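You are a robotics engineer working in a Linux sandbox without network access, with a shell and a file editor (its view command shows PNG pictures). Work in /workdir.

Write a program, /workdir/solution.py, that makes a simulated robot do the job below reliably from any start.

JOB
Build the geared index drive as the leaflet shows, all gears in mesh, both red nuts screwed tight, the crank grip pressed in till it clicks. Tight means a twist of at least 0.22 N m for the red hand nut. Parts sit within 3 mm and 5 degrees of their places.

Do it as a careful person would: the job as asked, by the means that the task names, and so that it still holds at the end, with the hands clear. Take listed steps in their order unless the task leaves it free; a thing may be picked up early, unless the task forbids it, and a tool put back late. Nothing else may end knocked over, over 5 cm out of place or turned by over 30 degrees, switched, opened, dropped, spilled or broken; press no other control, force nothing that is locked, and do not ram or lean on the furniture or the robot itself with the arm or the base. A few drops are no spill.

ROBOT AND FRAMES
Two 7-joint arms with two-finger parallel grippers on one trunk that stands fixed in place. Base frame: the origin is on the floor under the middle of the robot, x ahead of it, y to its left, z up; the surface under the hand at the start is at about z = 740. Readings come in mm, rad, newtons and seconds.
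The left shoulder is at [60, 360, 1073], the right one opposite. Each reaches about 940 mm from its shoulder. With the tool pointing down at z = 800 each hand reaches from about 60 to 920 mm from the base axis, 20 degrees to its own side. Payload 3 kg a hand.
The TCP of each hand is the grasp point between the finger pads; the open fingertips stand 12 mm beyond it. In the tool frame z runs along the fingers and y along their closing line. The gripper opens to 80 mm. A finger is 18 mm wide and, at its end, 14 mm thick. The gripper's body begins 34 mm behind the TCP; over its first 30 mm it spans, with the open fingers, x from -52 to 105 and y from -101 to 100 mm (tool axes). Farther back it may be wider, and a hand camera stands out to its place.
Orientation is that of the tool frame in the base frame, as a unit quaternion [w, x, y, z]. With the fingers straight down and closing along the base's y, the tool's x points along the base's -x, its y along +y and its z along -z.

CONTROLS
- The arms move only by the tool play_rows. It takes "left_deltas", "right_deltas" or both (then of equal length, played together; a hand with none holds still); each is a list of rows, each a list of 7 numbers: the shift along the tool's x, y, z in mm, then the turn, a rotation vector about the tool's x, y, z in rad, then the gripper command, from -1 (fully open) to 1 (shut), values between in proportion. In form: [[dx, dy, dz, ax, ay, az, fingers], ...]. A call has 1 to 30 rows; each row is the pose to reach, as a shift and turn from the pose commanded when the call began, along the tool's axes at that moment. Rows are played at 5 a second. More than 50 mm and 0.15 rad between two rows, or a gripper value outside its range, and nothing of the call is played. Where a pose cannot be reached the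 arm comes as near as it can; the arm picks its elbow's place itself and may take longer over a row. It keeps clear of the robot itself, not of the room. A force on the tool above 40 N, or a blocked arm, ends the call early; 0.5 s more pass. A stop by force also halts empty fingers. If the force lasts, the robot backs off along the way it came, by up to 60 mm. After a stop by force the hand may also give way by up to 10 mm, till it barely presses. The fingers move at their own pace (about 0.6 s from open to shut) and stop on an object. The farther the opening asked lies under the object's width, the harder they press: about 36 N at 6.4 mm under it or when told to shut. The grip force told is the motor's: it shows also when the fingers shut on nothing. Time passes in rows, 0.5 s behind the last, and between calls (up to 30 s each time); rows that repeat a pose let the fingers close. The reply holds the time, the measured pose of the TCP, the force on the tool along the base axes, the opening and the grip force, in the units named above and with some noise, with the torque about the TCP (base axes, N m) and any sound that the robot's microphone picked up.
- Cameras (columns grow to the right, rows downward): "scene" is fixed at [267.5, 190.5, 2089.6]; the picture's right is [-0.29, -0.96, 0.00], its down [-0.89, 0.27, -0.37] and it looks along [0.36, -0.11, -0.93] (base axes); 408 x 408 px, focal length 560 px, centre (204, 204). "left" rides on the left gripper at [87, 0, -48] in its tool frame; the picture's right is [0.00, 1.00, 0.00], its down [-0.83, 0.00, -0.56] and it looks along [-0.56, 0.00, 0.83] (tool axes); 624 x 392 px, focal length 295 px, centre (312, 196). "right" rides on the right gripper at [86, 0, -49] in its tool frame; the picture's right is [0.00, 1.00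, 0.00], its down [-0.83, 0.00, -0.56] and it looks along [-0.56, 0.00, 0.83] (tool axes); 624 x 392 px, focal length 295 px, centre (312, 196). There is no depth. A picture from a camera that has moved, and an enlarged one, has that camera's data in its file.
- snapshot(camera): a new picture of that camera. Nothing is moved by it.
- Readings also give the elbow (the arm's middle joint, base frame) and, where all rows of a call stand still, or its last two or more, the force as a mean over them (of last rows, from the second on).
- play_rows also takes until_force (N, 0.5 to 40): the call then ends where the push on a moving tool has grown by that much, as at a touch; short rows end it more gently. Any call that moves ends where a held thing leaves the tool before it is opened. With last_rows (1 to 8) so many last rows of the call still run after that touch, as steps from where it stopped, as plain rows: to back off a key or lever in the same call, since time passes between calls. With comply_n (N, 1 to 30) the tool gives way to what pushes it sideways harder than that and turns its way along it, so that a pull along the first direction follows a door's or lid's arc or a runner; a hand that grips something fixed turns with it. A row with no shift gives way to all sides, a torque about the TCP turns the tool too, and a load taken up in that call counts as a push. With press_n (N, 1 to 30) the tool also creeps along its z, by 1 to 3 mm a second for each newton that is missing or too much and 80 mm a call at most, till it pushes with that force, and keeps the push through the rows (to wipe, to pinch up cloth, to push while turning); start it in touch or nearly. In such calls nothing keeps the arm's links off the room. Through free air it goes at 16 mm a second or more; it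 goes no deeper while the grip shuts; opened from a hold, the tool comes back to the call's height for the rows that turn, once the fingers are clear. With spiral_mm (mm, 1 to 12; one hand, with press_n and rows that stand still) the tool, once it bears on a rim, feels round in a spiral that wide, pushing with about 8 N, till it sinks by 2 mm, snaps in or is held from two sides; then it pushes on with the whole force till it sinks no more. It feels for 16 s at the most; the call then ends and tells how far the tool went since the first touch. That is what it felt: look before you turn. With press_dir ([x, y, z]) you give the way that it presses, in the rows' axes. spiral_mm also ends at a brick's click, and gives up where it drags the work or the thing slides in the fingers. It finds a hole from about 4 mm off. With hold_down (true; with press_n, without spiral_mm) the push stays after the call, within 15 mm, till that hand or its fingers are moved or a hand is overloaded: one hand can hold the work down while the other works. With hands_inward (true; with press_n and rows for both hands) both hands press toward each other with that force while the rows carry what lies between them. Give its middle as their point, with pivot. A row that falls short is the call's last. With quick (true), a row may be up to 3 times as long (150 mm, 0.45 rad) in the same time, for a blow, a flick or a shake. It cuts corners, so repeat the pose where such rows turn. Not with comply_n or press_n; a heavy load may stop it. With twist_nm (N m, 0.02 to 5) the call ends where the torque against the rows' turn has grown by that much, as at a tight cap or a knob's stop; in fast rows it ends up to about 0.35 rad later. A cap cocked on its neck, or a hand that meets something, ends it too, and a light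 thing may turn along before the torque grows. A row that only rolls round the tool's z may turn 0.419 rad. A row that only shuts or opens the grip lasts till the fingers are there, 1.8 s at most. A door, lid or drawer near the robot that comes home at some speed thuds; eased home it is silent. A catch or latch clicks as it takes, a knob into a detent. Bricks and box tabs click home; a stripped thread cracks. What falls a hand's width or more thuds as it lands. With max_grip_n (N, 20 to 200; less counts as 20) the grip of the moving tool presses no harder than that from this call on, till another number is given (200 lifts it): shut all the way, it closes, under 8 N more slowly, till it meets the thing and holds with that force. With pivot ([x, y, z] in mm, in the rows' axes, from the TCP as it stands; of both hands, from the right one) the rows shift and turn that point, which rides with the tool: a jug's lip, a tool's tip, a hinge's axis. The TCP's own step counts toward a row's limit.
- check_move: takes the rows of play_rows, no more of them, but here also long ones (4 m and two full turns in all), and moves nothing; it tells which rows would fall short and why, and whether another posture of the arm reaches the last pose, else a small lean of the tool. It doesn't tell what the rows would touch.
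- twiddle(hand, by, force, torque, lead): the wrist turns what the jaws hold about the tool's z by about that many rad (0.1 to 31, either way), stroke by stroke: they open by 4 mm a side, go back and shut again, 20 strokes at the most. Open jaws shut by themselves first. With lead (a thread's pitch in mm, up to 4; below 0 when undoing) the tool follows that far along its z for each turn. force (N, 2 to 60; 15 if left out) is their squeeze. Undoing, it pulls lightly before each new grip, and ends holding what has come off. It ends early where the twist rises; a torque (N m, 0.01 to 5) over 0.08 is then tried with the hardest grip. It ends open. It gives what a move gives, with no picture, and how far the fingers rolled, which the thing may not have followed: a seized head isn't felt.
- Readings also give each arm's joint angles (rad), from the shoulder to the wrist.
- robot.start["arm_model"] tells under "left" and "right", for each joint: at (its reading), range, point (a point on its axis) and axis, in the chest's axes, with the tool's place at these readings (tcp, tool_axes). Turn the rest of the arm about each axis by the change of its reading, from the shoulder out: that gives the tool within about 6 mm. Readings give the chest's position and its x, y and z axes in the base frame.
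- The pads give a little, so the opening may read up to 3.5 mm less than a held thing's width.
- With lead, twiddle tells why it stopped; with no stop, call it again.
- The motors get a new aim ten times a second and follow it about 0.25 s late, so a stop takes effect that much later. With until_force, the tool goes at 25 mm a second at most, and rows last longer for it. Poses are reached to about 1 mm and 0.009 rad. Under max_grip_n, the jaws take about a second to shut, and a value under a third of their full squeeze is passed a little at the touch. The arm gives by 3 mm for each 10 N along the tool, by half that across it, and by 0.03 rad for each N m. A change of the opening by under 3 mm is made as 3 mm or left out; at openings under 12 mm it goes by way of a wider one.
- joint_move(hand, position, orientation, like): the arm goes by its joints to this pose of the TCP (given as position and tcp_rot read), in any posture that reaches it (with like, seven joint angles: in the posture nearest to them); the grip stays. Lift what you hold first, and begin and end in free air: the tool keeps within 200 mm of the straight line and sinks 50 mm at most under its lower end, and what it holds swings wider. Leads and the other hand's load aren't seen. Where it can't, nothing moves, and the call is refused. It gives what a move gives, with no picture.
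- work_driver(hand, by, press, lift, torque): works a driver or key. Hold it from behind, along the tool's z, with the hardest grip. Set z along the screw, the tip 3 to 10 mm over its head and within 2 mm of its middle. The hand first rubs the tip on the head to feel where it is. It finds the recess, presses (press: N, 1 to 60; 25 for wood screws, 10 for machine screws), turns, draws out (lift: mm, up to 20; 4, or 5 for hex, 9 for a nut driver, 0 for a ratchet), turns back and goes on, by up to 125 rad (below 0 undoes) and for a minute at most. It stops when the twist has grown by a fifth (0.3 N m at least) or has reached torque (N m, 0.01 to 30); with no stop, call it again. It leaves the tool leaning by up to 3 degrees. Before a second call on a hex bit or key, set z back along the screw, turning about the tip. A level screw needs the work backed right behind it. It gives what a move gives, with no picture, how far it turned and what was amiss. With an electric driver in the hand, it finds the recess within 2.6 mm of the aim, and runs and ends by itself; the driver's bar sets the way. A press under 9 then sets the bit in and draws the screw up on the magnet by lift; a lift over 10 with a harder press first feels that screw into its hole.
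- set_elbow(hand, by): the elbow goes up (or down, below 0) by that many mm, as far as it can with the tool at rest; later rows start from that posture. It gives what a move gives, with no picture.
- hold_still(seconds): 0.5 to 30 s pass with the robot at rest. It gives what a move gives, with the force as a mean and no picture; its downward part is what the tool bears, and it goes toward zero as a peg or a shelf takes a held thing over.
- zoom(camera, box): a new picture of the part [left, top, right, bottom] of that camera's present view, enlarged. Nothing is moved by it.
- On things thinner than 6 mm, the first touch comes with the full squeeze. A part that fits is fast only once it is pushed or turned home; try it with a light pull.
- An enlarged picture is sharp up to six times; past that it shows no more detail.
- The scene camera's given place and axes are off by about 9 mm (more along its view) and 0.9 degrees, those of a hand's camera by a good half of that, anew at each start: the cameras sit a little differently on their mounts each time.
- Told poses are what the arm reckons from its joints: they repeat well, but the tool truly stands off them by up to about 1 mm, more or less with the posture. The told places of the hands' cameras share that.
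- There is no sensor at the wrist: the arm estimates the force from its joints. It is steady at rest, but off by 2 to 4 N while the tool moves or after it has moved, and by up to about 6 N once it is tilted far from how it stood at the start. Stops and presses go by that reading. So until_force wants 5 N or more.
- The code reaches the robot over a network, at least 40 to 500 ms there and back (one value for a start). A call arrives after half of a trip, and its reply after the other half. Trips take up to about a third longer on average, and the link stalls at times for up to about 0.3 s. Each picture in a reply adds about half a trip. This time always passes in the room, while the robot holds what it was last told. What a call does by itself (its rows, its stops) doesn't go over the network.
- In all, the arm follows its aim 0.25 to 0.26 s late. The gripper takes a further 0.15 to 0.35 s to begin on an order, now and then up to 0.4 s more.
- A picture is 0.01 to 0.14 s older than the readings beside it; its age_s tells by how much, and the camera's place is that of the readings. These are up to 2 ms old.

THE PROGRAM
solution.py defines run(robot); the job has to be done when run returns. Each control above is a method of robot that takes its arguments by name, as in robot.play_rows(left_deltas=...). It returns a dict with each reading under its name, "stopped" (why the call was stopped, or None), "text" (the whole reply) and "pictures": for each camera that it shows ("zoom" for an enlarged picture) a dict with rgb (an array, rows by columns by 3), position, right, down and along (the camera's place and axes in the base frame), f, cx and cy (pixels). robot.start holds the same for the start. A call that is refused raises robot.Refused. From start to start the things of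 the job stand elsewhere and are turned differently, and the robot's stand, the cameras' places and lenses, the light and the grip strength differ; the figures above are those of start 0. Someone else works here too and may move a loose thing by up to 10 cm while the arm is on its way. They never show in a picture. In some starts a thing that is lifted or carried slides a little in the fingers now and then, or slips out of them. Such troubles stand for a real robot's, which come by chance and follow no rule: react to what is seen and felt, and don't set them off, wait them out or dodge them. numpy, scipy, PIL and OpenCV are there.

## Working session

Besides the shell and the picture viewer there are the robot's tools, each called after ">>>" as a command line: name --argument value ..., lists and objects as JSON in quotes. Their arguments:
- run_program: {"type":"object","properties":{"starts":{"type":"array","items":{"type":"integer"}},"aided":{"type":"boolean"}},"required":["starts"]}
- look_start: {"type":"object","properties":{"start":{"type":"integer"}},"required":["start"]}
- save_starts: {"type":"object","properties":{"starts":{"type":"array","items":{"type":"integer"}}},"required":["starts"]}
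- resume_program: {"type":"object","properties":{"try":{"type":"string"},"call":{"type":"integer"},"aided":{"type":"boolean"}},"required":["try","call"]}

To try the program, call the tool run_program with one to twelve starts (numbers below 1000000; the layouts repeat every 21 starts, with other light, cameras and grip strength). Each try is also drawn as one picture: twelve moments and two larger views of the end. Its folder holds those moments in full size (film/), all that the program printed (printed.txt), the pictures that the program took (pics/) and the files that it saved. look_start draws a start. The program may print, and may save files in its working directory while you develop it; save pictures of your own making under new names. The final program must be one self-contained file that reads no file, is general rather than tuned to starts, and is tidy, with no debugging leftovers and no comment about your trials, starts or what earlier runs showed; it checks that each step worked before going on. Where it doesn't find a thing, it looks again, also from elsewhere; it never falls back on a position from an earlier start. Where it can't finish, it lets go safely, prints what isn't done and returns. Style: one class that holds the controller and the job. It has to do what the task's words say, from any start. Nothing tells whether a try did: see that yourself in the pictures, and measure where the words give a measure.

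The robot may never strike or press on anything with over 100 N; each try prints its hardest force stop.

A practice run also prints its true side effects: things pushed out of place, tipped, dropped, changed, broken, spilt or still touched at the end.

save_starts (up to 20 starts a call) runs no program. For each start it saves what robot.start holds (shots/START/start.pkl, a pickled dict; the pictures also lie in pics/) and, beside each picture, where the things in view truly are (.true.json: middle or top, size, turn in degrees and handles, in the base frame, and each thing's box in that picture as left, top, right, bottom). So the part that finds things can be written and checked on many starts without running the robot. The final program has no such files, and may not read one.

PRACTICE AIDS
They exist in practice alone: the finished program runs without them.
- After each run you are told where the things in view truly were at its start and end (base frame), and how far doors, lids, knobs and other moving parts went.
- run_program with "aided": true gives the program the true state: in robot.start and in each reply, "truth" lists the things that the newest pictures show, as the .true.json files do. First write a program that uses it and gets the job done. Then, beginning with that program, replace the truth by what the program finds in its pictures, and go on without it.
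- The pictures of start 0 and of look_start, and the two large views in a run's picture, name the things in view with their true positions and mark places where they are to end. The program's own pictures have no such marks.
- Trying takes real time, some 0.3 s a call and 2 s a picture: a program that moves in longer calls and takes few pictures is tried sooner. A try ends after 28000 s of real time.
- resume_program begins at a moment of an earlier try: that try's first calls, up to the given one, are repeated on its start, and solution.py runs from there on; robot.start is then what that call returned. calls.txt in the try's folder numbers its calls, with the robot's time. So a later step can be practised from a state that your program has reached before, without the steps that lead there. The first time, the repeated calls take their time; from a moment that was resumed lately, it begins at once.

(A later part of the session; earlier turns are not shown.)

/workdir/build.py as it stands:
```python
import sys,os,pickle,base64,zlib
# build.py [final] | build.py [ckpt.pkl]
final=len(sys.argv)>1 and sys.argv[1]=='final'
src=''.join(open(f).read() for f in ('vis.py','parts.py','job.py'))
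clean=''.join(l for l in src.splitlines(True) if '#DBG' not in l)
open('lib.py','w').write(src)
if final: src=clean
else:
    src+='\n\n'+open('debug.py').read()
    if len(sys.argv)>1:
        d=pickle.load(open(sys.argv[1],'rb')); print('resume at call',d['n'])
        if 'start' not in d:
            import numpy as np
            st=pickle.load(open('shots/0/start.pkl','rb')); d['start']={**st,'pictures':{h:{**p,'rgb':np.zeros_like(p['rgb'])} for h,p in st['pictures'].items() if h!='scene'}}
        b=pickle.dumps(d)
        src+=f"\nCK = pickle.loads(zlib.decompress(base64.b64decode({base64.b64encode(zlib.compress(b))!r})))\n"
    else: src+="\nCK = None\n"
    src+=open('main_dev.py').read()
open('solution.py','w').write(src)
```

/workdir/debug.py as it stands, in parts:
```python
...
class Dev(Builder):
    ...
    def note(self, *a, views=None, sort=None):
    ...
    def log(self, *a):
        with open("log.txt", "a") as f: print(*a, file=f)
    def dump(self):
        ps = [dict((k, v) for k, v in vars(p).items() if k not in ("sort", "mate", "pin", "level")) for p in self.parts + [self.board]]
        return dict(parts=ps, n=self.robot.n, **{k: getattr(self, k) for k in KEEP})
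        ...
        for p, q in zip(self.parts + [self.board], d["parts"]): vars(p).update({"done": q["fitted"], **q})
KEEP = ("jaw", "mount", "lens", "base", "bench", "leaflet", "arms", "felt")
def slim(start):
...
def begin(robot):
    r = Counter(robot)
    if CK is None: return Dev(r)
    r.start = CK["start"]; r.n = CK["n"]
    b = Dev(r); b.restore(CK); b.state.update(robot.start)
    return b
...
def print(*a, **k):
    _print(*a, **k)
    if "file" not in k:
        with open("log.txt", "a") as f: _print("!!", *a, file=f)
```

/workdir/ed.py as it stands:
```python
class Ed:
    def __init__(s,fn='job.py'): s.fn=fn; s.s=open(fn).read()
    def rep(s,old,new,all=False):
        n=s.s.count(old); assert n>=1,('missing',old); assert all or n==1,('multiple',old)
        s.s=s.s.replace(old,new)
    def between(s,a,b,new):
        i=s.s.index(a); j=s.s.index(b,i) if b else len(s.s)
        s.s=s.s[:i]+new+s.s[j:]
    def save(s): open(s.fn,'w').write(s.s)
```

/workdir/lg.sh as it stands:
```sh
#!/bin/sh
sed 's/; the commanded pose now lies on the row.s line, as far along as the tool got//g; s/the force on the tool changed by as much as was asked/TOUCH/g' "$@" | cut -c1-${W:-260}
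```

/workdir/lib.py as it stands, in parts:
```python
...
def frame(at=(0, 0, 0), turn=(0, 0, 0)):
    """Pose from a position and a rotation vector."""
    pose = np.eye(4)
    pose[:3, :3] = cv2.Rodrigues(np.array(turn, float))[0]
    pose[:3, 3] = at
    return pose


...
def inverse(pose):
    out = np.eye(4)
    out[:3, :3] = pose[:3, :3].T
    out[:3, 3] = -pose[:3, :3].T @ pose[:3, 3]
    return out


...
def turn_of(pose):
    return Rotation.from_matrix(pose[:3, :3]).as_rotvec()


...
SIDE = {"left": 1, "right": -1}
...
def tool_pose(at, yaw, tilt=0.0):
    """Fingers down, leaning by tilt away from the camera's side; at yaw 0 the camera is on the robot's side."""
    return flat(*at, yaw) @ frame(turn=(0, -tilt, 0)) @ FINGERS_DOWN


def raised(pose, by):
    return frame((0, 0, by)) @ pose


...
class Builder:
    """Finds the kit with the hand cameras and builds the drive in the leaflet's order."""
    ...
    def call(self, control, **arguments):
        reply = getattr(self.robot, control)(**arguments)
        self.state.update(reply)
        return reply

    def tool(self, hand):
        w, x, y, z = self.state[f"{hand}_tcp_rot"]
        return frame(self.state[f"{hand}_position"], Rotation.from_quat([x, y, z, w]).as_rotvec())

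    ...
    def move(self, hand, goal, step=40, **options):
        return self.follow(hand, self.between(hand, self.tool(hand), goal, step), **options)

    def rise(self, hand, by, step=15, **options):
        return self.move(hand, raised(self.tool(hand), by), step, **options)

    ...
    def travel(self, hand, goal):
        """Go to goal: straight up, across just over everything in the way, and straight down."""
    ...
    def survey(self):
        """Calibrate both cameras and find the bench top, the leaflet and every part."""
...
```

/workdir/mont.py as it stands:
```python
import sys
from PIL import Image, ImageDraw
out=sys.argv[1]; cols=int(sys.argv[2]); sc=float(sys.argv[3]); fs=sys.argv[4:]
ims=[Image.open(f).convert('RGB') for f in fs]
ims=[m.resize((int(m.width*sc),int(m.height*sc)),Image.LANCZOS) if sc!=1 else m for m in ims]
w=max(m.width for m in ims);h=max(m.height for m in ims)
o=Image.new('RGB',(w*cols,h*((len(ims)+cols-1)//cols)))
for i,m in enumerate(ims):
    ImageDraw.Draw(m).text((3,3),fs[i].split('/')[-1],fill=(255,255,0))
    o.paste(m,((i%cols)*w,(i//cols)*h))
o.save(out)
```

View /workdir/pics/m.png

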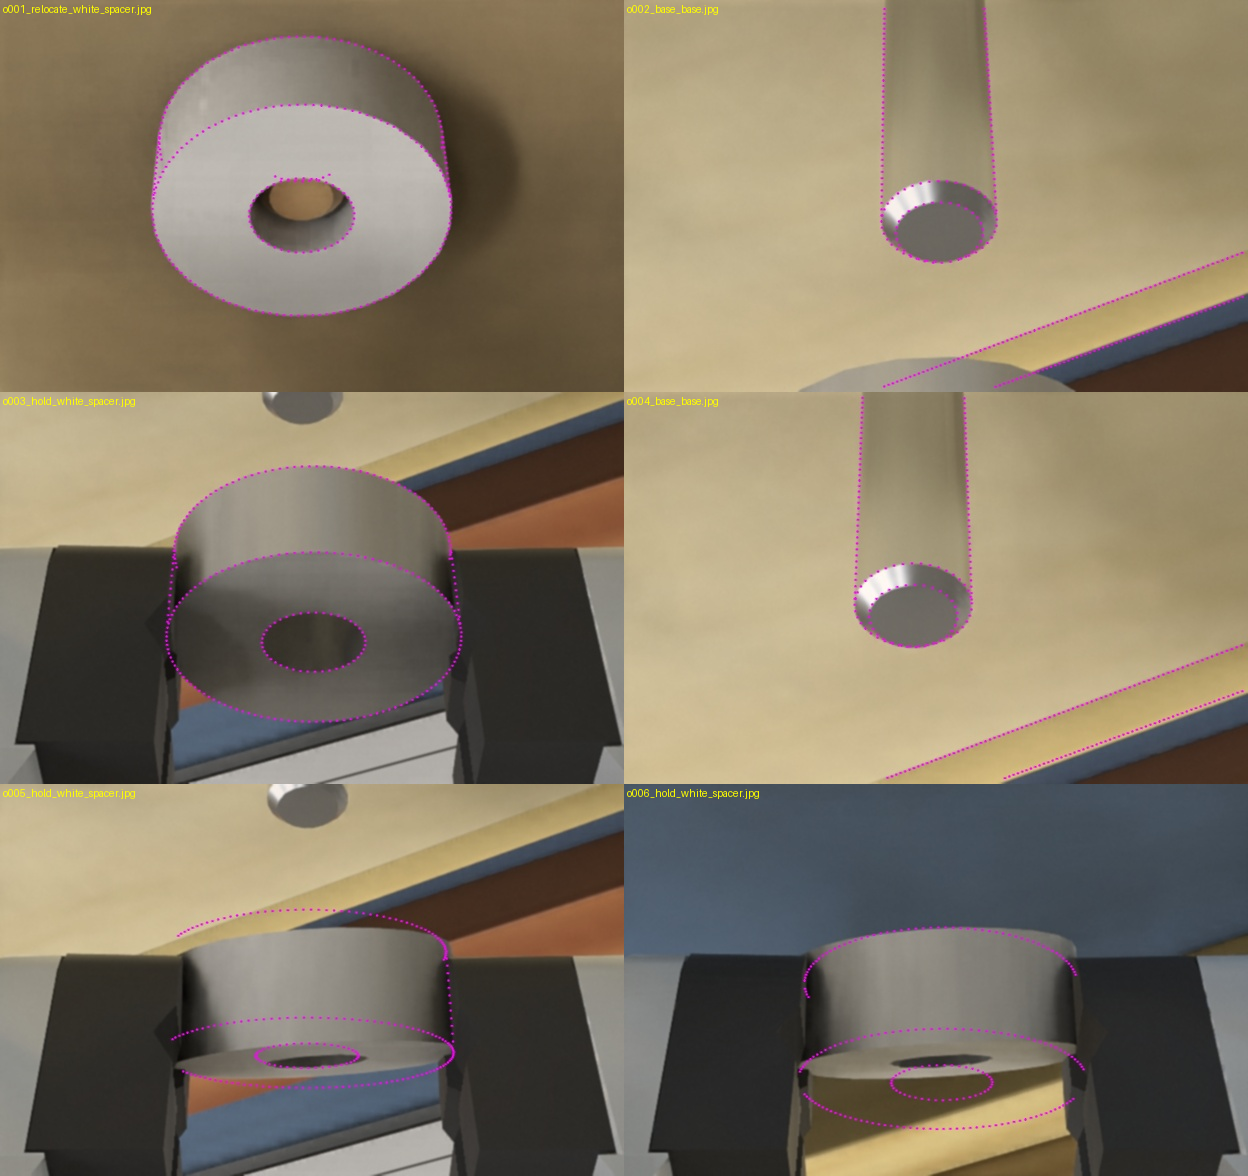

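```bash
cd /workdir && cat > t16.py <<'E'
from devtools import *
import glob
for r,s in (('015_start1',1),('015_start2',2),('015_start3',3),('006_start0',0)):
    st=pickle.load(open(f'runs/{r}/ck00.pkl','rb'))
    b=Builder(SimpleNamespace(start=pickle.load(open(f'shots/{s}/start.pkl','rb'))))
    for h in SIDE:
        d=inverse(b.lens[h])@st['lens'][h]
        print(r,h,b.lens[h][:3,3],st['lens'][h][:3,3],st['lens'][h][:3,3]-b.lens[h][:3,3],np.degrees(turn_of(d)))
print(open('runs/015_start1/pics/'+sorted(f for f in __import__('os').listdir('runs/015_start1/pics') if 'zoom.json' in f)[0]).read())
print(open('shots/1/pics/000_left.json').read())
s=pickle.load(open(f'shots/1/start.pkl','rb')); print({k:v for k,v in s['pictures']['left'].items() if k!='rgb'}, s['left_position'],s['left_tcp_rot'])
E
python3 t16.py; sed -n '1,22p' runs/015_start1/trace.txt | cut -c1-200
```

```text
015_start1 left [ 85.2   0.4 -48.3] [ 86.78   -0.41  -48.104] [ 1.58  -0.81   0.196] [ 0.242 -0.048 -0.093]
015_start1 right [ 85.2   0.4 -48.4] [ 86.764   0.002 -48.245] [ 1.564 -0.398  0.155] [0.284 0.077 0.07 ]
015_start2 left [ 85.799  -0.672 -48.9  ] [ 85.782   0.413 -48.7  ] [-0.017  1.085  0.2  ] [ 0.072 -0.172 -0.019]
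015_start2 right [ 85.799  -0.772 -48.4  ] [ 87.817   1.67  -49.407] [ 2.019  2.441 -1.007] [ 0.005 -0.362  0.054]
015_start3 left [ 86.404  -0.7   -48.273] [ 85.335   0.567 -47.787] [-1.069  1.267  0.486] [0.064 0.02  0.044]
015_start3 right [ 86.799  -0.674 -48.3  ] [ 85.513   0.884 -48.435] [-1.286  1.558 -0.135] [ 0.146 -0.018  0.148]
006_start0 left [ 88.   -0.1 -47.7] [ 87.841  -0.031 -47.063] [-0.159  0.069  0.637] [-0.068 -0.065  0.209]
006_start0 right [ 86.7   0.1 -48.6] [ 86.477   0.597 -48.379] [-0.223  0.497  0.221] [ 0.048  0.025 -0.094]
{"position": [483.7, 303.6, 840.9], "right": [0.2565, 0.9666, 0.0002], "down": [0.8013, -0.2128, 0.5592], "along": [0.5405, -0.1433, -0.829], "f": 1482.7, "cx": 281.8, "cy": -110.6, "age_s": 0.034}
{"position": [520.0, 281.6, 1129.2], "right": [0.0026, 1.0, -0.0001], "down": [0.8259, -0.0022, 0.5637], "along": [0.5637, -0.0015, -0.8259], "f": 295.0, "cx": 312.0, "cy": 196.0, "age_s": 0.05}
{'position': array([ 520. ,  281.6, 1129.2]), 'right': array([ 0.003,  1.   , -0.   ]), 'down': array([ 0.826, -0.002,  0.564]), 'along': array([ 0.564, -0.002, -0.826]), 'f': 295.0, 'cx': 312.0, 'cy': 196.0, 'age_s': 0.05} [605.2, 281.2, 1080.9] [0.0, 0.0, 1.0, 0.0]
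1 play_rows right 1.2 [530.0, -360.4, 983.4] F [1.0, -0.3, 1.0] M [-0.12, -0.07, -0.06] w 80.0 0.1 q [-0.003, -0.108, 0.002, 2.44, 0.003, 0.812, -0.005] (3, [-78.1, -84.7, 23.2, -0.0, 0.0, 0.0, -1.0])
2 play_rows left 2.9 [560.2, 99.6, 1057.5] F [-0.3, 0.8, -1.1] M [-0.31, 0.21, 0.06] w 80.0 0.0 q [0.276, 0.063, 0.209, 2.028, -0.019, 1.054, 0.496] (5, [45.05, -181.3, 22.91, 0.0, 0.0, -0.0, -1.0]) {
4 play_rows left 7.8 [530.2, 360.6, 982.3] F [0.1, 0.0, -0.7] M [-0.09, 0.2, -0.01] w 80.0 0.0 q [0.042, -0.106, -0.044, 2.443, 0.0, 0.806, -0.003] (7, [29.58, 260.26, 75.74, 0.0, 0.0, 0.0, -1.0]) {} 
5 play_rows right 10.5 [679.9, 32.0, 937.0] F [1.5, 0.1, 0.0] M [0.1, 0.13, -0.1] w 80.0 0.1 q [0.426, 0.728, 0.188, 1.353, -0.145, 1.079, 0.639] (10, [-149.62, 392.13, 46.79, 0.0, 0.0, 0.0, -1.0]) {}
7 play_rows right 12.0 [624.3, 32.2, 902.8] F [2.3, 0.0, 0.5] M [0.02, 0.27, -0.01] w 80.0 0.0 q [0.628, 0.513, -0.012, 1.897, -0.496, 0.456, 1.038] (3, [55.33, 0.45, 33.23, -0.0, -0.39, -0.0, -1.0]) 
9 play_rows right 14.8 [717.4, 54.4, 943.2] F [1.1, -0.8, -0.3] M [0.01, 0.07, 0.0] w 80.0 0.1 q [0.485, 0.915, 0.068, 1.004, 0.129, 1.234, 1.531] (10, [-101.6, 21.43, -2.2, 0.12, 0.51, 1.05, -1.0]) {
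11 play_rows right 19.7 [721.1, -21.5, 935.6] F [1.7, 0.0, -0.6] M [0.03, 0.12, -0.03] w 80.0 0.0 q [0.229, 0.78, 0.349, 1.3, -0.274, 1.103, -0.709] (19, [-67.49, -34.86, -4.68, 0.2, -0.09, -2.35, -1.
13 play_rows right 22.9 [713.6, 44.8, 944.3] F [1.2, 0.2, 0.2] M [0.0, 0.18, -0.02] w 80.0 0.1 q [0.401, 0.768, 0.326, 1.356, -0.827, 0.997, -1.548] (11, [-62.24, 24.28, -8.04, 0.31, 0.42, -1.28, -1.0
15 play_rows right 24.6 [752.0, -11.1, 936.4] F [0.5, 0.3, -0.5] M [0.03, 0.1, 0.08] w 80.0 0.0 q [0.182, 0.963, 0.508, 1.026, -0.435, 1.246, -1.983] (4, [50.32, 29.28, 36.1, 0.0, -0.49, 0.0, -1.0]) {
17 play_rows right 29.8 [672.8, 11.8, 791.8] F [1.3, 0.3, 0.5] M [0.01, 0.13, -0.01] w 23.5 0.1 q [0.468, 0.89, 0.096, 1.457, -0.103, 0.801, 0.613] (21, [-80.1, 19.29, 144.4, 0.0, 0.0, 2.62, 0.4]) {} 
18 play_rows right 33.4 [673.1, 12.3, 770.2] F [1.4, -0.1, 0.1] M [0.01, 0.11, 0.2] w 23.5 0.0 q [0.469, 0.935, 0.094, 1.436, -0.106, 0.777, 0.609] (21, [-0.08, 0.0, 40.0, 0.0, -0.0, -0.0, 0.4]) {'unt
19 play_rows right 34.8 [673.7, 11.8, 794.9] F [0.0, -0.3, -0.4] M [0.05, -0.08, -0.04] w 23.5 0.1 q [0.466, 0.887, 0.098, 1.456, -0.103, 0.806, 0.607] (4, [0.05, -0.0, -25.0, -0.0, 0.0, 0.0, 0.4]) {}
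20 play_rows right 37.2 [660.7, -249.2, 973.4] F [0.9, -0.3, -0.7] M [0.02, 0.13, 0.06] w 80.0 0.1 q [0.129, 0.29, 0.058, 1.946, -0.023, 0.904, 0.197] (8, [10.98, -262.03, -178.28, -0.0, -0.0, -0.01, 
22 play_rows right 38.6 [780.8, -210.1, 973.8] F [0.0, -0.8, 0.0] M [0.15, -0.07, -0.01] w 80.0 0.1 q [0.166, 0.693, 0.056, 1.302, -0.042, 1.15, 0.227] (3, [-120.28, 39.07, 0.36, -0.0, 0.0, -0.0, -1.0
24 play_rows right 41.0 [531.1, -361.6, 980.8] F [1.3, -0.4, 0.7] M [0.1, 0.25, -0.01] w 80.0 0.0 q [0.007, -0.103, -0.012, 2.443, 0.003, 0.799, -0.007] (7, [250.42, -150.35, -7.6, -0.01, -0.0, -0.0, 
25 play_rows left 43.3 [675.6, 70.6, 936.7] F [-0.5, 1.0, 0.2] M [-0.11, 0.32, -0.05] w 80.0 0.1 q [0.332, 0.545, 0.127, 1.656, -0.079, 0.948, 0.485] (8, [-145.63, -289.18, 46.97, -0.0, -0.0, -0.0, -1
27 play_rows left 44.8 [620.4, 70.1, 903.6] F [1.6, 1.1, 0.0] M [-0.16, 0.33, 0.0] w 80.0 0.0 q [0.555, 0.377, -0.089, 2.136, -0.478, 0.316, 0.908] (3, [55.49, -0.69, 32.82, -0.0, -0.39, 0.0, -1.0]) {
29 play_rows left 47.7 [717.3, 46.1, 943.3] F [0.2, 0.2, 0.1] M [-0.08, 0.0, 0.2] w 80.0 0.1 q [0.405, 0.702, 0.003, 1.367, 0.194, 1.098, 1.368] (10, [-104.95, -23.53, -0.61, -0.11, 0.51, -1.06, -1.0]
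31 play_rows left 52.5 [716.3, 123.9, 936.4] F [-0.6, 0.0, -0.3] M [0.09, 0.21, 0.15] w 80.0 0.0 q [0.089, 0.618, 0.314, 1.564, -0.213, 0.998, -0.846] (19, [-67.16, 39.19, -4.83, -0.21, -0.08, 2.35, -
33 play_rows left 55.6 [709.1, 56.4, 943.6] F [0.4, -1.1, -0.3] M [-0.2, 0.39, 0.16] w 80.0 0.0 q [0.236, 0.576, 0.316, 1.681, -0.852, 0.817, -1.567] (11, [-62.48, -23.98, -7.59, -0.32, 0.42, 1.28, -1
35 play_rows left 57.3 [779.0, 98.7, 936.4] F [-0.5, 1.0, -0.1] M [-0.26, 0.19, 0.13] w 80.0 0.1 q [0.051, 0.911, 0.487, 1.114, -0.393, 1.206, -2.1] (4, [68.23, -1.11, 45.01, -0.0, -0.49, -0.01, -1.0]
37 play_rows left 62.4 [669.7, 10.6, 791.0] F [0.7, -0.1, -0.1] M [0.02, 0.46, 0.07] w 23.8 0.1 q [0.504, 0.846, 0.021, 1.538, -0.031, 0.761, 0.539] (21, [-138.35, 19.86, 145.79, -0.01, 0.01, -2.61, 0
```

```bash
cd /workdir && W=230 ./lg.sh runs/015_start2/log.txt | grep -v "calibration view" | head -95
```

```text
[3 3s]  base 0.94 <737.6 62.5 758.0 yaw -90.7 lean 0.8>
   <18 play_rows> stopped in row 15 (right hand): TOUCH []
[18 39s]  felt 757.90 [-2.2, 0.7, 0.1]
[19 41s]  mount [-1.51  3.82  2.92 -0.07 -0.07 -0.77 -6.7  -7.84  1.36] 0.23 0.63
   <38 play_rows> stopped in row 14 (left hand): TOUCH []
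[38 78s]  felt 758.40 [-0.6, -0.3, -0.1]
[39 80s]  mount [ 2.15 -1.22 -5.52  1.36  1.16 -0.75 -0.14 -0.15 -0.08] 0.26 0.69
[47 91s]  spot white spacer [((0.91), ([588., 330., 749.])), ((0.91), ([587., 330., 749.])), ((0.86), ([600., 389., 749.]))]
[47 91s]  spot blue spacer [((0.88), ([612., 448., 749.]))]
[47 91s]  spot middle gear [((0.93), ([ 608., -162.,  740.])), ((0.7), ([ 608., -164.,  740.]))]
[47 91s]  spot crank gear [((0.94), ([787., 275., 740.])), ((0.9), ([787., 275., 740.])), ((0.88), ([787., 275., 740.])), ((0.88), ([786., 275., 740.])), ((0.83), ([787., 275., 740.])), ((0.83), ([787., 275., 740.]))]
[47 91s]  spot pinion [((0.86), ([ 636., -332.,  740.]))]
[47 91s]  spot index gear [((0.89), ([ 834., -289.,  740.])), ((0.84), ([ 836., -289.,  740.]))]
[47 91s]  spot pillar [((0.95), ([651., 317., 749.])), ((0.75), ([651., 317., 749.])), ((0.7), ([664., 375., 749.]))]
[47 91s]  spot bridge [((0.93), ([876.,  41., 740.])), ((0.93), ([877.,  42., 740.])), ((0.91), ([877.,  42., 740.])), ((0.63), ([880., -26., 740.])), ((0.62), ([878., -25., 740.])), ((0.5), ([880., -26., 740.]))]
[47 91s]  spot nut [((0.62), ([ 802., -146.,  740.])), ((0.6), ([ 716., -158.,  740.])), ((0.57), ([ 717., -159.,  740.])), ((0.57), ([ 716., -159.,  740.])), ((0.55), ([ 717., -159.,  740.])), ((0.55), ([ 802., -145.,  740.]))]
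[47 91s]  spot crank arm [((0.95), ([890., 386., 740.])), ((0.9), ([891., 386., 740.])), ((0.86), ([890., 386., 740.])), ((0.57), ([890., 378., 740.]))]
[47 91s]  spot crank grip [((0.71), ([676., 435., 750.]))]
[47 91s]  spot peg board [((0.94), ([632., 385., 740.])), ((0.82), ([1011., -118.,  740.])), ((0.61), ([ 987., -118.,  740.])), ((0.59), ([1010.,  -77.,  740.]))]
[47 91s]  leaflet [[1182.0, 250.0], [952.0, 200.0], [953.0, 150.0], [952.0, 100.0], [951.0, 50.0], [951.0, -0.0], [951.0, -50.0], [950.0, -100.0], [947.0, -150.0], [947.0, -200.0]] bench (518, -583, 684, 1295)
[47 91s]  CHECKPOINT ck00 real 149s
[47 91s]  direct white spacer 9.15 left 0 -0.00
[49 125s] o001 relocate white spacer 0.96 <587.4 329.7 750.0 yaw 0.0 lean 0.0>
[56 135s]  gripped 22.10 41.80 [-0.2, -0.5, -0.2]
[60 140s] o002 base 0.79 0.76 <730.6 69.1 758.3 yaw -89.9 lean 0.0>
[62 143s] o003 hold white spacer 0.86 <750.7 113.6 827.8 yaw -30.0 lean 0.1> moved [0.31 0.1  0.04] [ 0.03  0.21 -0.  ] width 22.10
[67 150s]  lined up [ 0.4  -0.2  55.07] [-0.29 -0.17  0.37] short 8
   <68 play_rows> stopped in row 5 (left hand): TOUCH []
[68 152s]  lowered [ 0.8   0.2  51.67] [-0.9, -0.6, 1.5] [0.07, -0.17, 0.11]
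   <69 play_rows> stopped in row 3 (left hand): it sank and bears again, or is held from two sides; the commanded pose is now the measured one ['the left tool went since the first touch: [-2.8, 1.3, -11.5]']
[69 164s]  eased 0 [-2.    0.9  39.37] <747.7 115.0 811.8 yaw 150.9 lean 178.7> [1.2, -0.9, -5.5]
[70 168s]  lowered [-0.8   0.9  15.47] [-3.1, 0.9, 6.4] [-0.02, -0.12, 0.09]
[71 173s]  eased 1 [-0.9   0.8   9.77] <748.8 114.9 782.2 yaw 150.8 lean 178.4> [-1.9, 0.9, 4.0]
[72 174s]  lowered [-0.8   0.6   8.97] [-2.6, 1.2, 5.0] [-0.04, -0.11, 0.11]
[75 178s] o004 fitted white spacer 0.89 <749.3 114.4 759.0 yaw -29.5 lean 0.0> local <-45.3 18.8 0.7 yaw 60.4 lean 0.0>
[75 178s]  CHECKPOINT ck01 real 217s
[75 178s]  direct white spacer 7.15 left 0 -45.00
[77 183s] o005 relocate white spacer 0.96 <600.0 388.6 749.9 yaw 0.0 lean 0.0>
[84 193s]  gripped 22.30 41.10 [-1.0, 0.2, 0.4]
[88 199s] o006 base 0.87 0.89 <729.9 69.4 758.5 yaw -90.1 lean 0.0>
[90 201s] o007 hold white spacer 0.86 <686.8 149.9 819.6 yaw 30.1 lean 0.2> moved [ 0.65  0.14 -0.19] [ 0.08  0.3  -0.  ] width 22.30
[95 209s]  lined up [-0.11 -0.63 47.32] [-0.21  0.06 -0.02] short 0
   <96 play_rows> stopped in row 5 (left hand): TOUCH []
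[96 211s]  lowered [ 0.09  0.27 43.62] [-0.6, 0.3, 0.0] [-0.1, -0.16, 0.02]
   <97 play_rows> stopped in row 3 (left hand): it sank and bears again, or is held from two sides; the commanded pose is now the measured one ['the left tool went since the first touch: [-1.4, -0.7, -0.2]']
[97 224s]  eased 0 [-1.31 -0.73  0.12] <687.1 149.1 772.5 yaw 165.8 lean 179.2> [0.8, 1.3, 0.1]
[100 228s] o008 fitted white spacer 0.90 <686.1 149.1 759.1 yaw 30.4 lean 0.0> local <-79.7 -44.0 0.6 yaw 120.6 lean 0.0>
[100 228s]  CHECKPOINT ck02 real 276s
[100 228s]  direct blue spacer 5.57 left 0 -0.00
[102 232s] o009 relocate blue spacer 0.95 <612.2 447.3 749.5 yaw 0.0 lean 0.0>
[109 243s]  gripped 22.60 40.10 [-0.2, 0.0, -0.6]
[113 250s] o010 base 0.74 0.84 <728.6 68.4 758.8 yaw -89.9 lean 0.0>
[115 252s] o011 hold blue spacer 0.87 <749.7 29.0 827.7 yaw -29.7 lean 0.2> moved [-0.43  0.44  0.1 ] [ 0.11 -0.09  0.  ] width 22.60
[117 256s]  lined up [ 0.01 -0.12 55.12] [0.07 0.11 0.22] short 4
[118 261s]  lowered [0.71 0.08 4.12] [-0.4, -0.6, -0.2] [0.07, -0.14, 0.17]
[121 264s] o012 fitted blue spacer 0.94 <748.9 28.8 758.3 yaw -29.7 lean 0.0> local <39.7 20.1 -0.4 yaw 60.2 lean 0.0>
[121 264s]  CHECKPOINT ck03 real 320s
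[121 264s]  direct middle gear 1.56 left 0 -62.81
[123 268s] o013 relocate middle gear 0.93 <608.2 -163.1 740.7 yaw 27.2 lean 0.0>
[130 278s]  gripped 17.30 40.80 [0.3, -0.2, -0.9]
[134 285s] o014 base 0.79 0.90 <729.0 68.3 758.6 yaw -89.9 lean 0.0>
[136 288s] o015 hold middle gear 0.84 <749.6 113.2 851.8 yaw 0.3 lean 0.0> moved [ 0.64  0.85 -0.03] [ 0.03  0.26 -0.04] width 17.30
[141 294s]  lined up [-0.37 -0.59 47.6 ] [ 0.03 -0.02  0.13] short 0
[142 299s]  lowered [0.23 0.21 0.2 ] [-0.1, 3.7, 2.2] [0.04, -0.04, 0.15]
[145 304s] o016 fitted middle gear 0.82 <748.9 113.4 766.8 yaw 0.3 lean 0.0> local <-45.0 20.0 8.2 yaw 90.2 lean 0.0>
[145 304s]  CHECKPOINT ck04 real 384s
[145 304s]  direct crank gear 0.85 left 0 8.97
[147 310s] o017 relocate crank gear 0.89 <787.1 275.2 740.8 yaw 9.0 lean 0.0>
[152 318s]  gripped 17.20 41.10 [0.1, -1.0, -0.1]
[156 324s] o018 base 0.72 0.86 <728.9 68.4 758.4 yaw -90.0 lean 0.0>
[156 324s] o019 fitted middle gear 0.87 <748.5 113.2 766.5 yaw 0.3 lean 0.0> local <-44.8 19.6 8.0 yaw 90.3 lean 0.0>
[158 326s] o020 hold crank gear 0.78 <686.3 149.9 814.5 yaw 14.5 lean 0.8> moved [0.47 0.76 5.24] [ 0.72  0.31 -0.05] width 16.80
[163 333s]  lined up [-0.76  0.29 39.13] [ 0.06  0.02 -0.07] short 0
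[164 337s]  lowered [-0.46  0.49  0.33] [-1.5, -0.1, 3.8] [0.02, 0.0, 0.15]
[167 341s] o021 fitted crank gear 0.86 <686.5 149.2 766.8 yaw 14.4 lean 0.0> local <-80.9 -42.4 8.4 yaw 104.4 lean 0.0>
[167 341s]  CHECKPOINT ck05 real 436s
[167 341s]  ferry pinion 2.18 right 0 -8.50
[170 347s] o022 relocate pinion 0.95 <635.9 -332.2 739.9 yaw 6.4 lean 0.0>
[176 356s]  gripped 52.90 40.90 [-0.2, -0.2, -0.7]
[177 358s]  rest <573.9 8.4 740.4 yaw 0.0 lean 0.0>
[179 362s] o023 hold pinion 0.93 <572.4 8.1 772.0 yaw 0.6 lean 0.7> moved [ 2.2   1.52 -0.96] [0.14 0.52 0.16] width 52.90
[183 370s]  direct pinion 4.59 left 0 -45.02
[186 376s] o024 relocate pinion 0.95 <575.9 7.1 740.5 yaw 0.0 lean 0.0>
[193 386s]  gripped 52.90 40.60 [-0.3, -1.0, -0.3]
[196 391s] o025 fitted middle gear 0.68 <748.8 113.0 766.4 yaw 0.0 lean 0.0> local <-44.6 19.9 8.0 yaw 90.0 lean 0.0>
[198 393s] o026 hold pinion 0.94 <747.8 112.5 828.2 yaw -0.1 lean 0.4> moved [ 0.2   0.2  -0.37] [0.05 0.29 0.03] width 52.90
[203 399s]  lined up [-0.27  0.2  34.52] [-0.07 -0.03 -0.02] short 0
   <204 play_rows> stopped in row 13 (left hand): TOUCH []
[204 403s]  lowered [ 0.73  0.2  11.32] [-1.5, -1.2, 0.7] [0.11, -0.15, 0.08]
   <205 play_rows> stopped in row 3 (left hand): it sank and bears again, or is held from two sides; the commanded pose is now the measured one ['the left tool went since the first touch: [-1.1, 0.0, 0.2]']
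[205 412s]  eased 0 [-0.57  0.4   0.42] <747.9 113.1 792.7 yaw 135.2 lean 178.9> [2.1, 0.4, 0.1]
[208 415s] o027 fitted pinion 0.88 <748.7 112.9 778.8 yaw 0.2 lean 0.0> local <-44.5 19.8 20.3 yaw 90.1 lean 0.0>
[208 415s]  CHECKPOINT ck06 real 535s
[208 415s]  direct index gear 4.38 right 12 19.39
[211 423s] o028 relocate index gear 0.91 <835.8 -290.0 740.3 yaw 19.4 lean 0.0>
```

```bash
cd /workdir && W=230 ./lg.sh runs/015_start2/log.txt | grep -v "calibration view" | sed -n 96,112p; R=runs/015_start2; python3 mont.py pics/m.png 2 1 $R/o027*.jpg $R/o028*.jpg $R/o029*.jpg $R/o030*.jpg $R/o032*.jpg $R/o033*.jpg; grep -E "^(22[0-9]) " $R/truth.txt | tr ';' '\n' | grep -E "index|pinion|^2"
```

```text
[218 433s]  gripped 27.40 40.70 [-2.4, -1.3, -0.6]
[222 440s] o029 base 0.77 0.89 <729.0 68.1 758.2 yaw -90.0 lean 0.0>
[222 440s] o030 fitted pinion 0.27 <748.8 112.6 778.1 yaw 0.7 lean 0.0> local <-44.5 19.8 20.0 yaw 90.7 lean 0.0>
!! Trouble: the pinion doesn't show clearly
[222 440s]  CHECKPOINT tr0222 real 556s
[225 442s] o031 base 0.72 0.85 <729.4 68.2 758.1 yaw -90.0 lean 0.0>
[225 442s] o032 fitted pinion 0.21 <749.1 112.7 778.1 yaw -0.5 lean 0.0> local <-44.5 19.7 20.0 yaw 89.5 lean 0.0>
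!! Trouble: the pinion doesn't show clearly
[225 442s]  CHECKPOINT tr0225 real 560s
[225 442s]  rest <574.4 -191.8 740.1 yaw 15.0 lean 0.0>
[227 448s] o033 hold index gear 0.28 <575.9 -192.5 769.5 yaw 17.4 lean 0.4> moved [ 0.98  0.65 -0.32] [-0.01  0.5  -2.04] width 27.40
!! Trouble: the index gear doesn't show clearly in the fingers
[227 448s]  CHECKPOINT tr0227 real 569s
[231 458s] o034 base 0.81 0.85 <729.1 68.1 758.0 yaw -90.0 lean 0.0>
[231 458s] o035 fitted pinion 0.18 <749.0 112.6 778.0 yaw 0.5 lean 0.0> local <-44.4 19.8 20.0 yaw 90.4 lean 0.0>
!! Trouble: the pinion doesn't show clearly
[231 458s]  CHECKPOINT tr0231 real 582s
221 short white spacer [749.0, 114.0, 762.0] y-139 t0
 walnut pinion [749.0, 113.0, 784.0] y-90 t0
 marked index gear [747.0, 77.0, 892.0] y-75 t0
222 short white spacer [749.0, 114.0, 762.0] y-139 t0
 walnut pinion [749.0, 113.0, 784.0] y-90 t0
 marked index gear [747.0, 76.0, 892.0] y-75 t0
224 short white spacer [749.0, 114.0, 762.0] y-139 t0
 walnut pinion [749.0, 113.0, 784.0] y-90 t0
 marked index gear [746.0, 77.0, 891.0] y-75 t1
225 short white spacer [749.0, 114.0, 762.0] y-139 t0
 walnut pinion [749.0, 113.0, 784.0] y-90 t0
 marked index gear [746.0, 77.0, 891.0] y-75 t1
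227 short white spacer [749.0, 114.0, 762.0] y-139 t0
 walnut pinion [749.0, 113.0, 784.0] y-90 t0
 marked index gear [576.0, -192.0, 781.0] y-96 t0
```

View /workdir/pics/m.png

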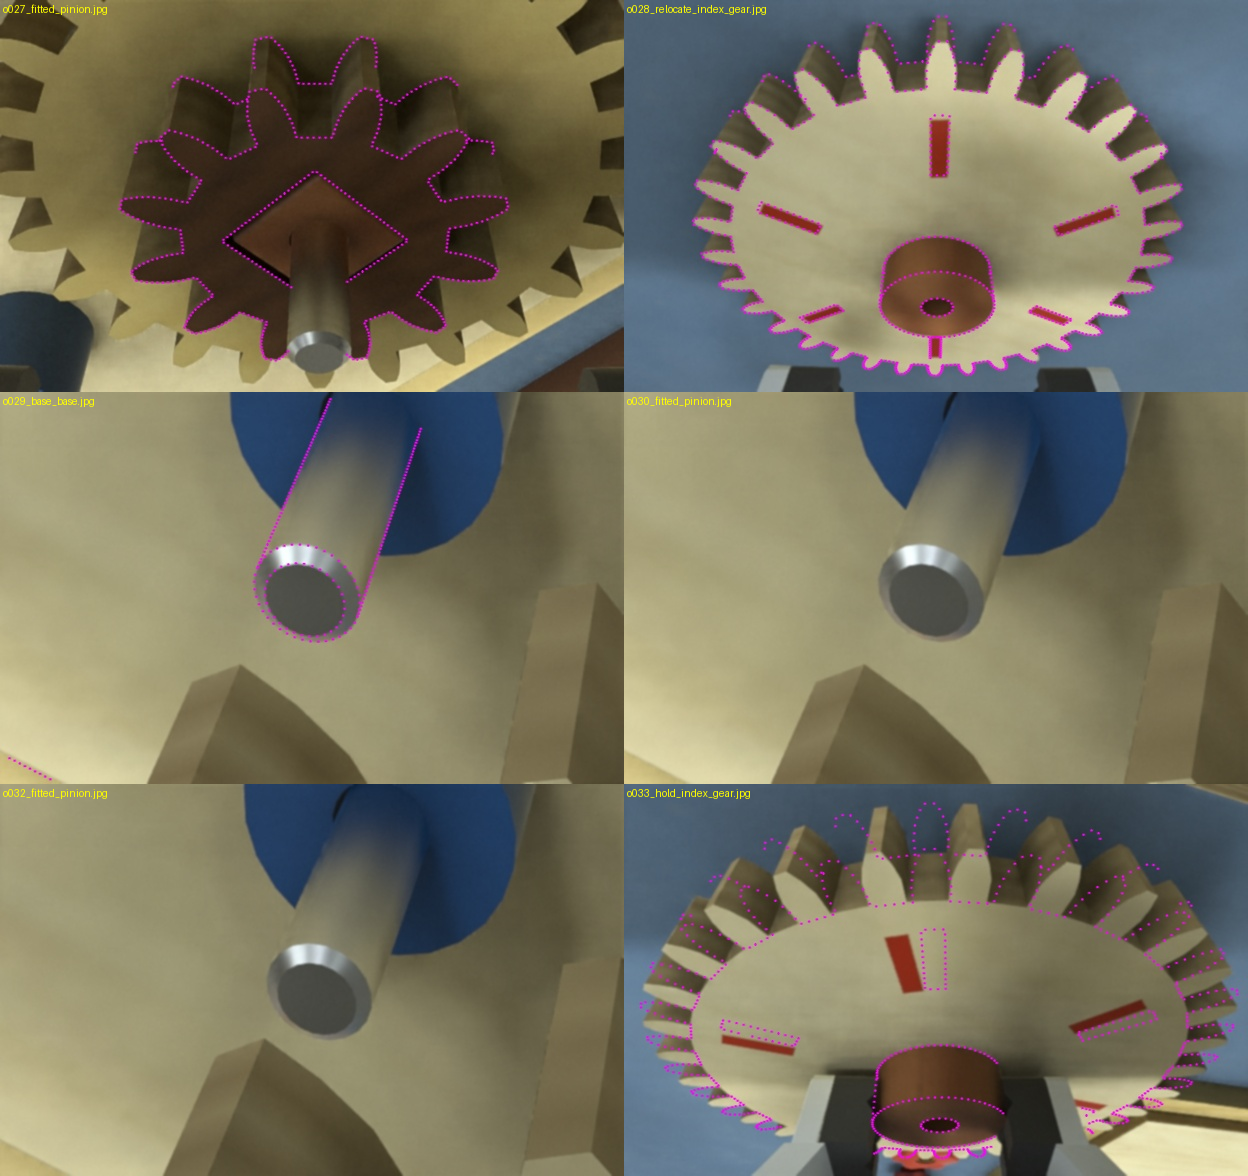

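```bash
cd /workdir && python3 - <<'E'
from ed import Ed
e=Ed()
e.rep('''        self.lens[hand] = inverse(self.tool(hand)) @ view.told
''','')
e.rep('''        self.arms = {hand''','''        self.looks = {hand: 1 for hand in SIDE}
        self.at_rest = True
        self.arms = {hand''')
e.rep('''        self.state.update(reply)
        return reply
''','''        self.state.update(reply)
        self.at_rest = control == "hold_still"
        return reply
''')
e.rep('''        if points is None:
            picture =''','''        if not self.at_rest:
            self.call("hold_still", seconds=0.6)
        if points is None:
            picture =''')
e.rep('''        view.tool = view.told @ inverse(self.lens[hand])
''','''        self.looks[hand] += 1
        change = inverse(self.tool(hand) @ self.lens[hand]) @ view.told
        self.note("lens", hand, change[:3, 3], np.degrees(turn_of(change)))  #DBG
        self.lens[hand] = self.lens[hand] @ frame(change[:3, 3] / self.looks[hand], turn_of(change) / self.looks[hand])
        view.tool = view.told @ inverse(self.lens[hand])
''')
e.rep('''spots = ((-70, -320), (50, -280)) if hand == "right" else ((-170, 0), (50, 60), (60, 280), (-70, 290))''',
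'''spots = ((50, -280), (-70, -320), (-190, -320)) if hand == "right" else (
            (-190, 0), (50, 60), (60, 280), (-70, 290), (-190, 290))''')
e.save()
E
sed -i 's/"arms", "felt")/"arms", "felt", "looks")/' debug.py
cat > main_dev.py <<'E'
def run(robot):
    b = begin(robot)
    got = []
    b.spot_all = lambda views: got.extend(views)
    b.map_bench = lambda views: None
    try:
        b.survey()
        pickle.dump(dict(state=b.dump(), views=[dict(image=cv2.imencode('.png', w.image.clip(0,255).round().astype(np.uint8))[1], told=w.told, pose=w.pose, f=w.f, centre=w.centre, size=w.size, tool=w.tool) for w in got]), open("survey.pkl", "wb"))
        hand = "left"
        def rec(tag, goal):
            b.log("DYN", tag, np.round(b.tool(hand)[:3, 3] - goal[:3, 3], 2).tolist(), np.round(np.degrees(turn_of(b.tool(hand) @ inverse(goal))), 2).tolist(), b.state[f"{hand}_joint angles"])
        for x, y, yaw in ((750, 115, -0.5), (687, 151, 0.3)):
            goal = tool_pose((x, y, 920), yaw)
            b.travel(hand, goal); rec("arrive", goal)
            for k in range(3):
                b.call("hold_still", seconds=0.5); rec("hold", goal)
            for k in range(5):
                goal = raised(goal, -4); b.move(hand, goal, 2); rec("step", goal)
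                if k % 2: b.call("hold_still", seconds=0.5); rec("hold", goal)
            for k in range(3):
                goal = raised(goal, -4); b.rise(hand, -4, 1, until_force=6); rec("plain", goal)
    except Exception:
        print(traceback.format_exc())
E
python3 build.py
```

```text
(no output)
```

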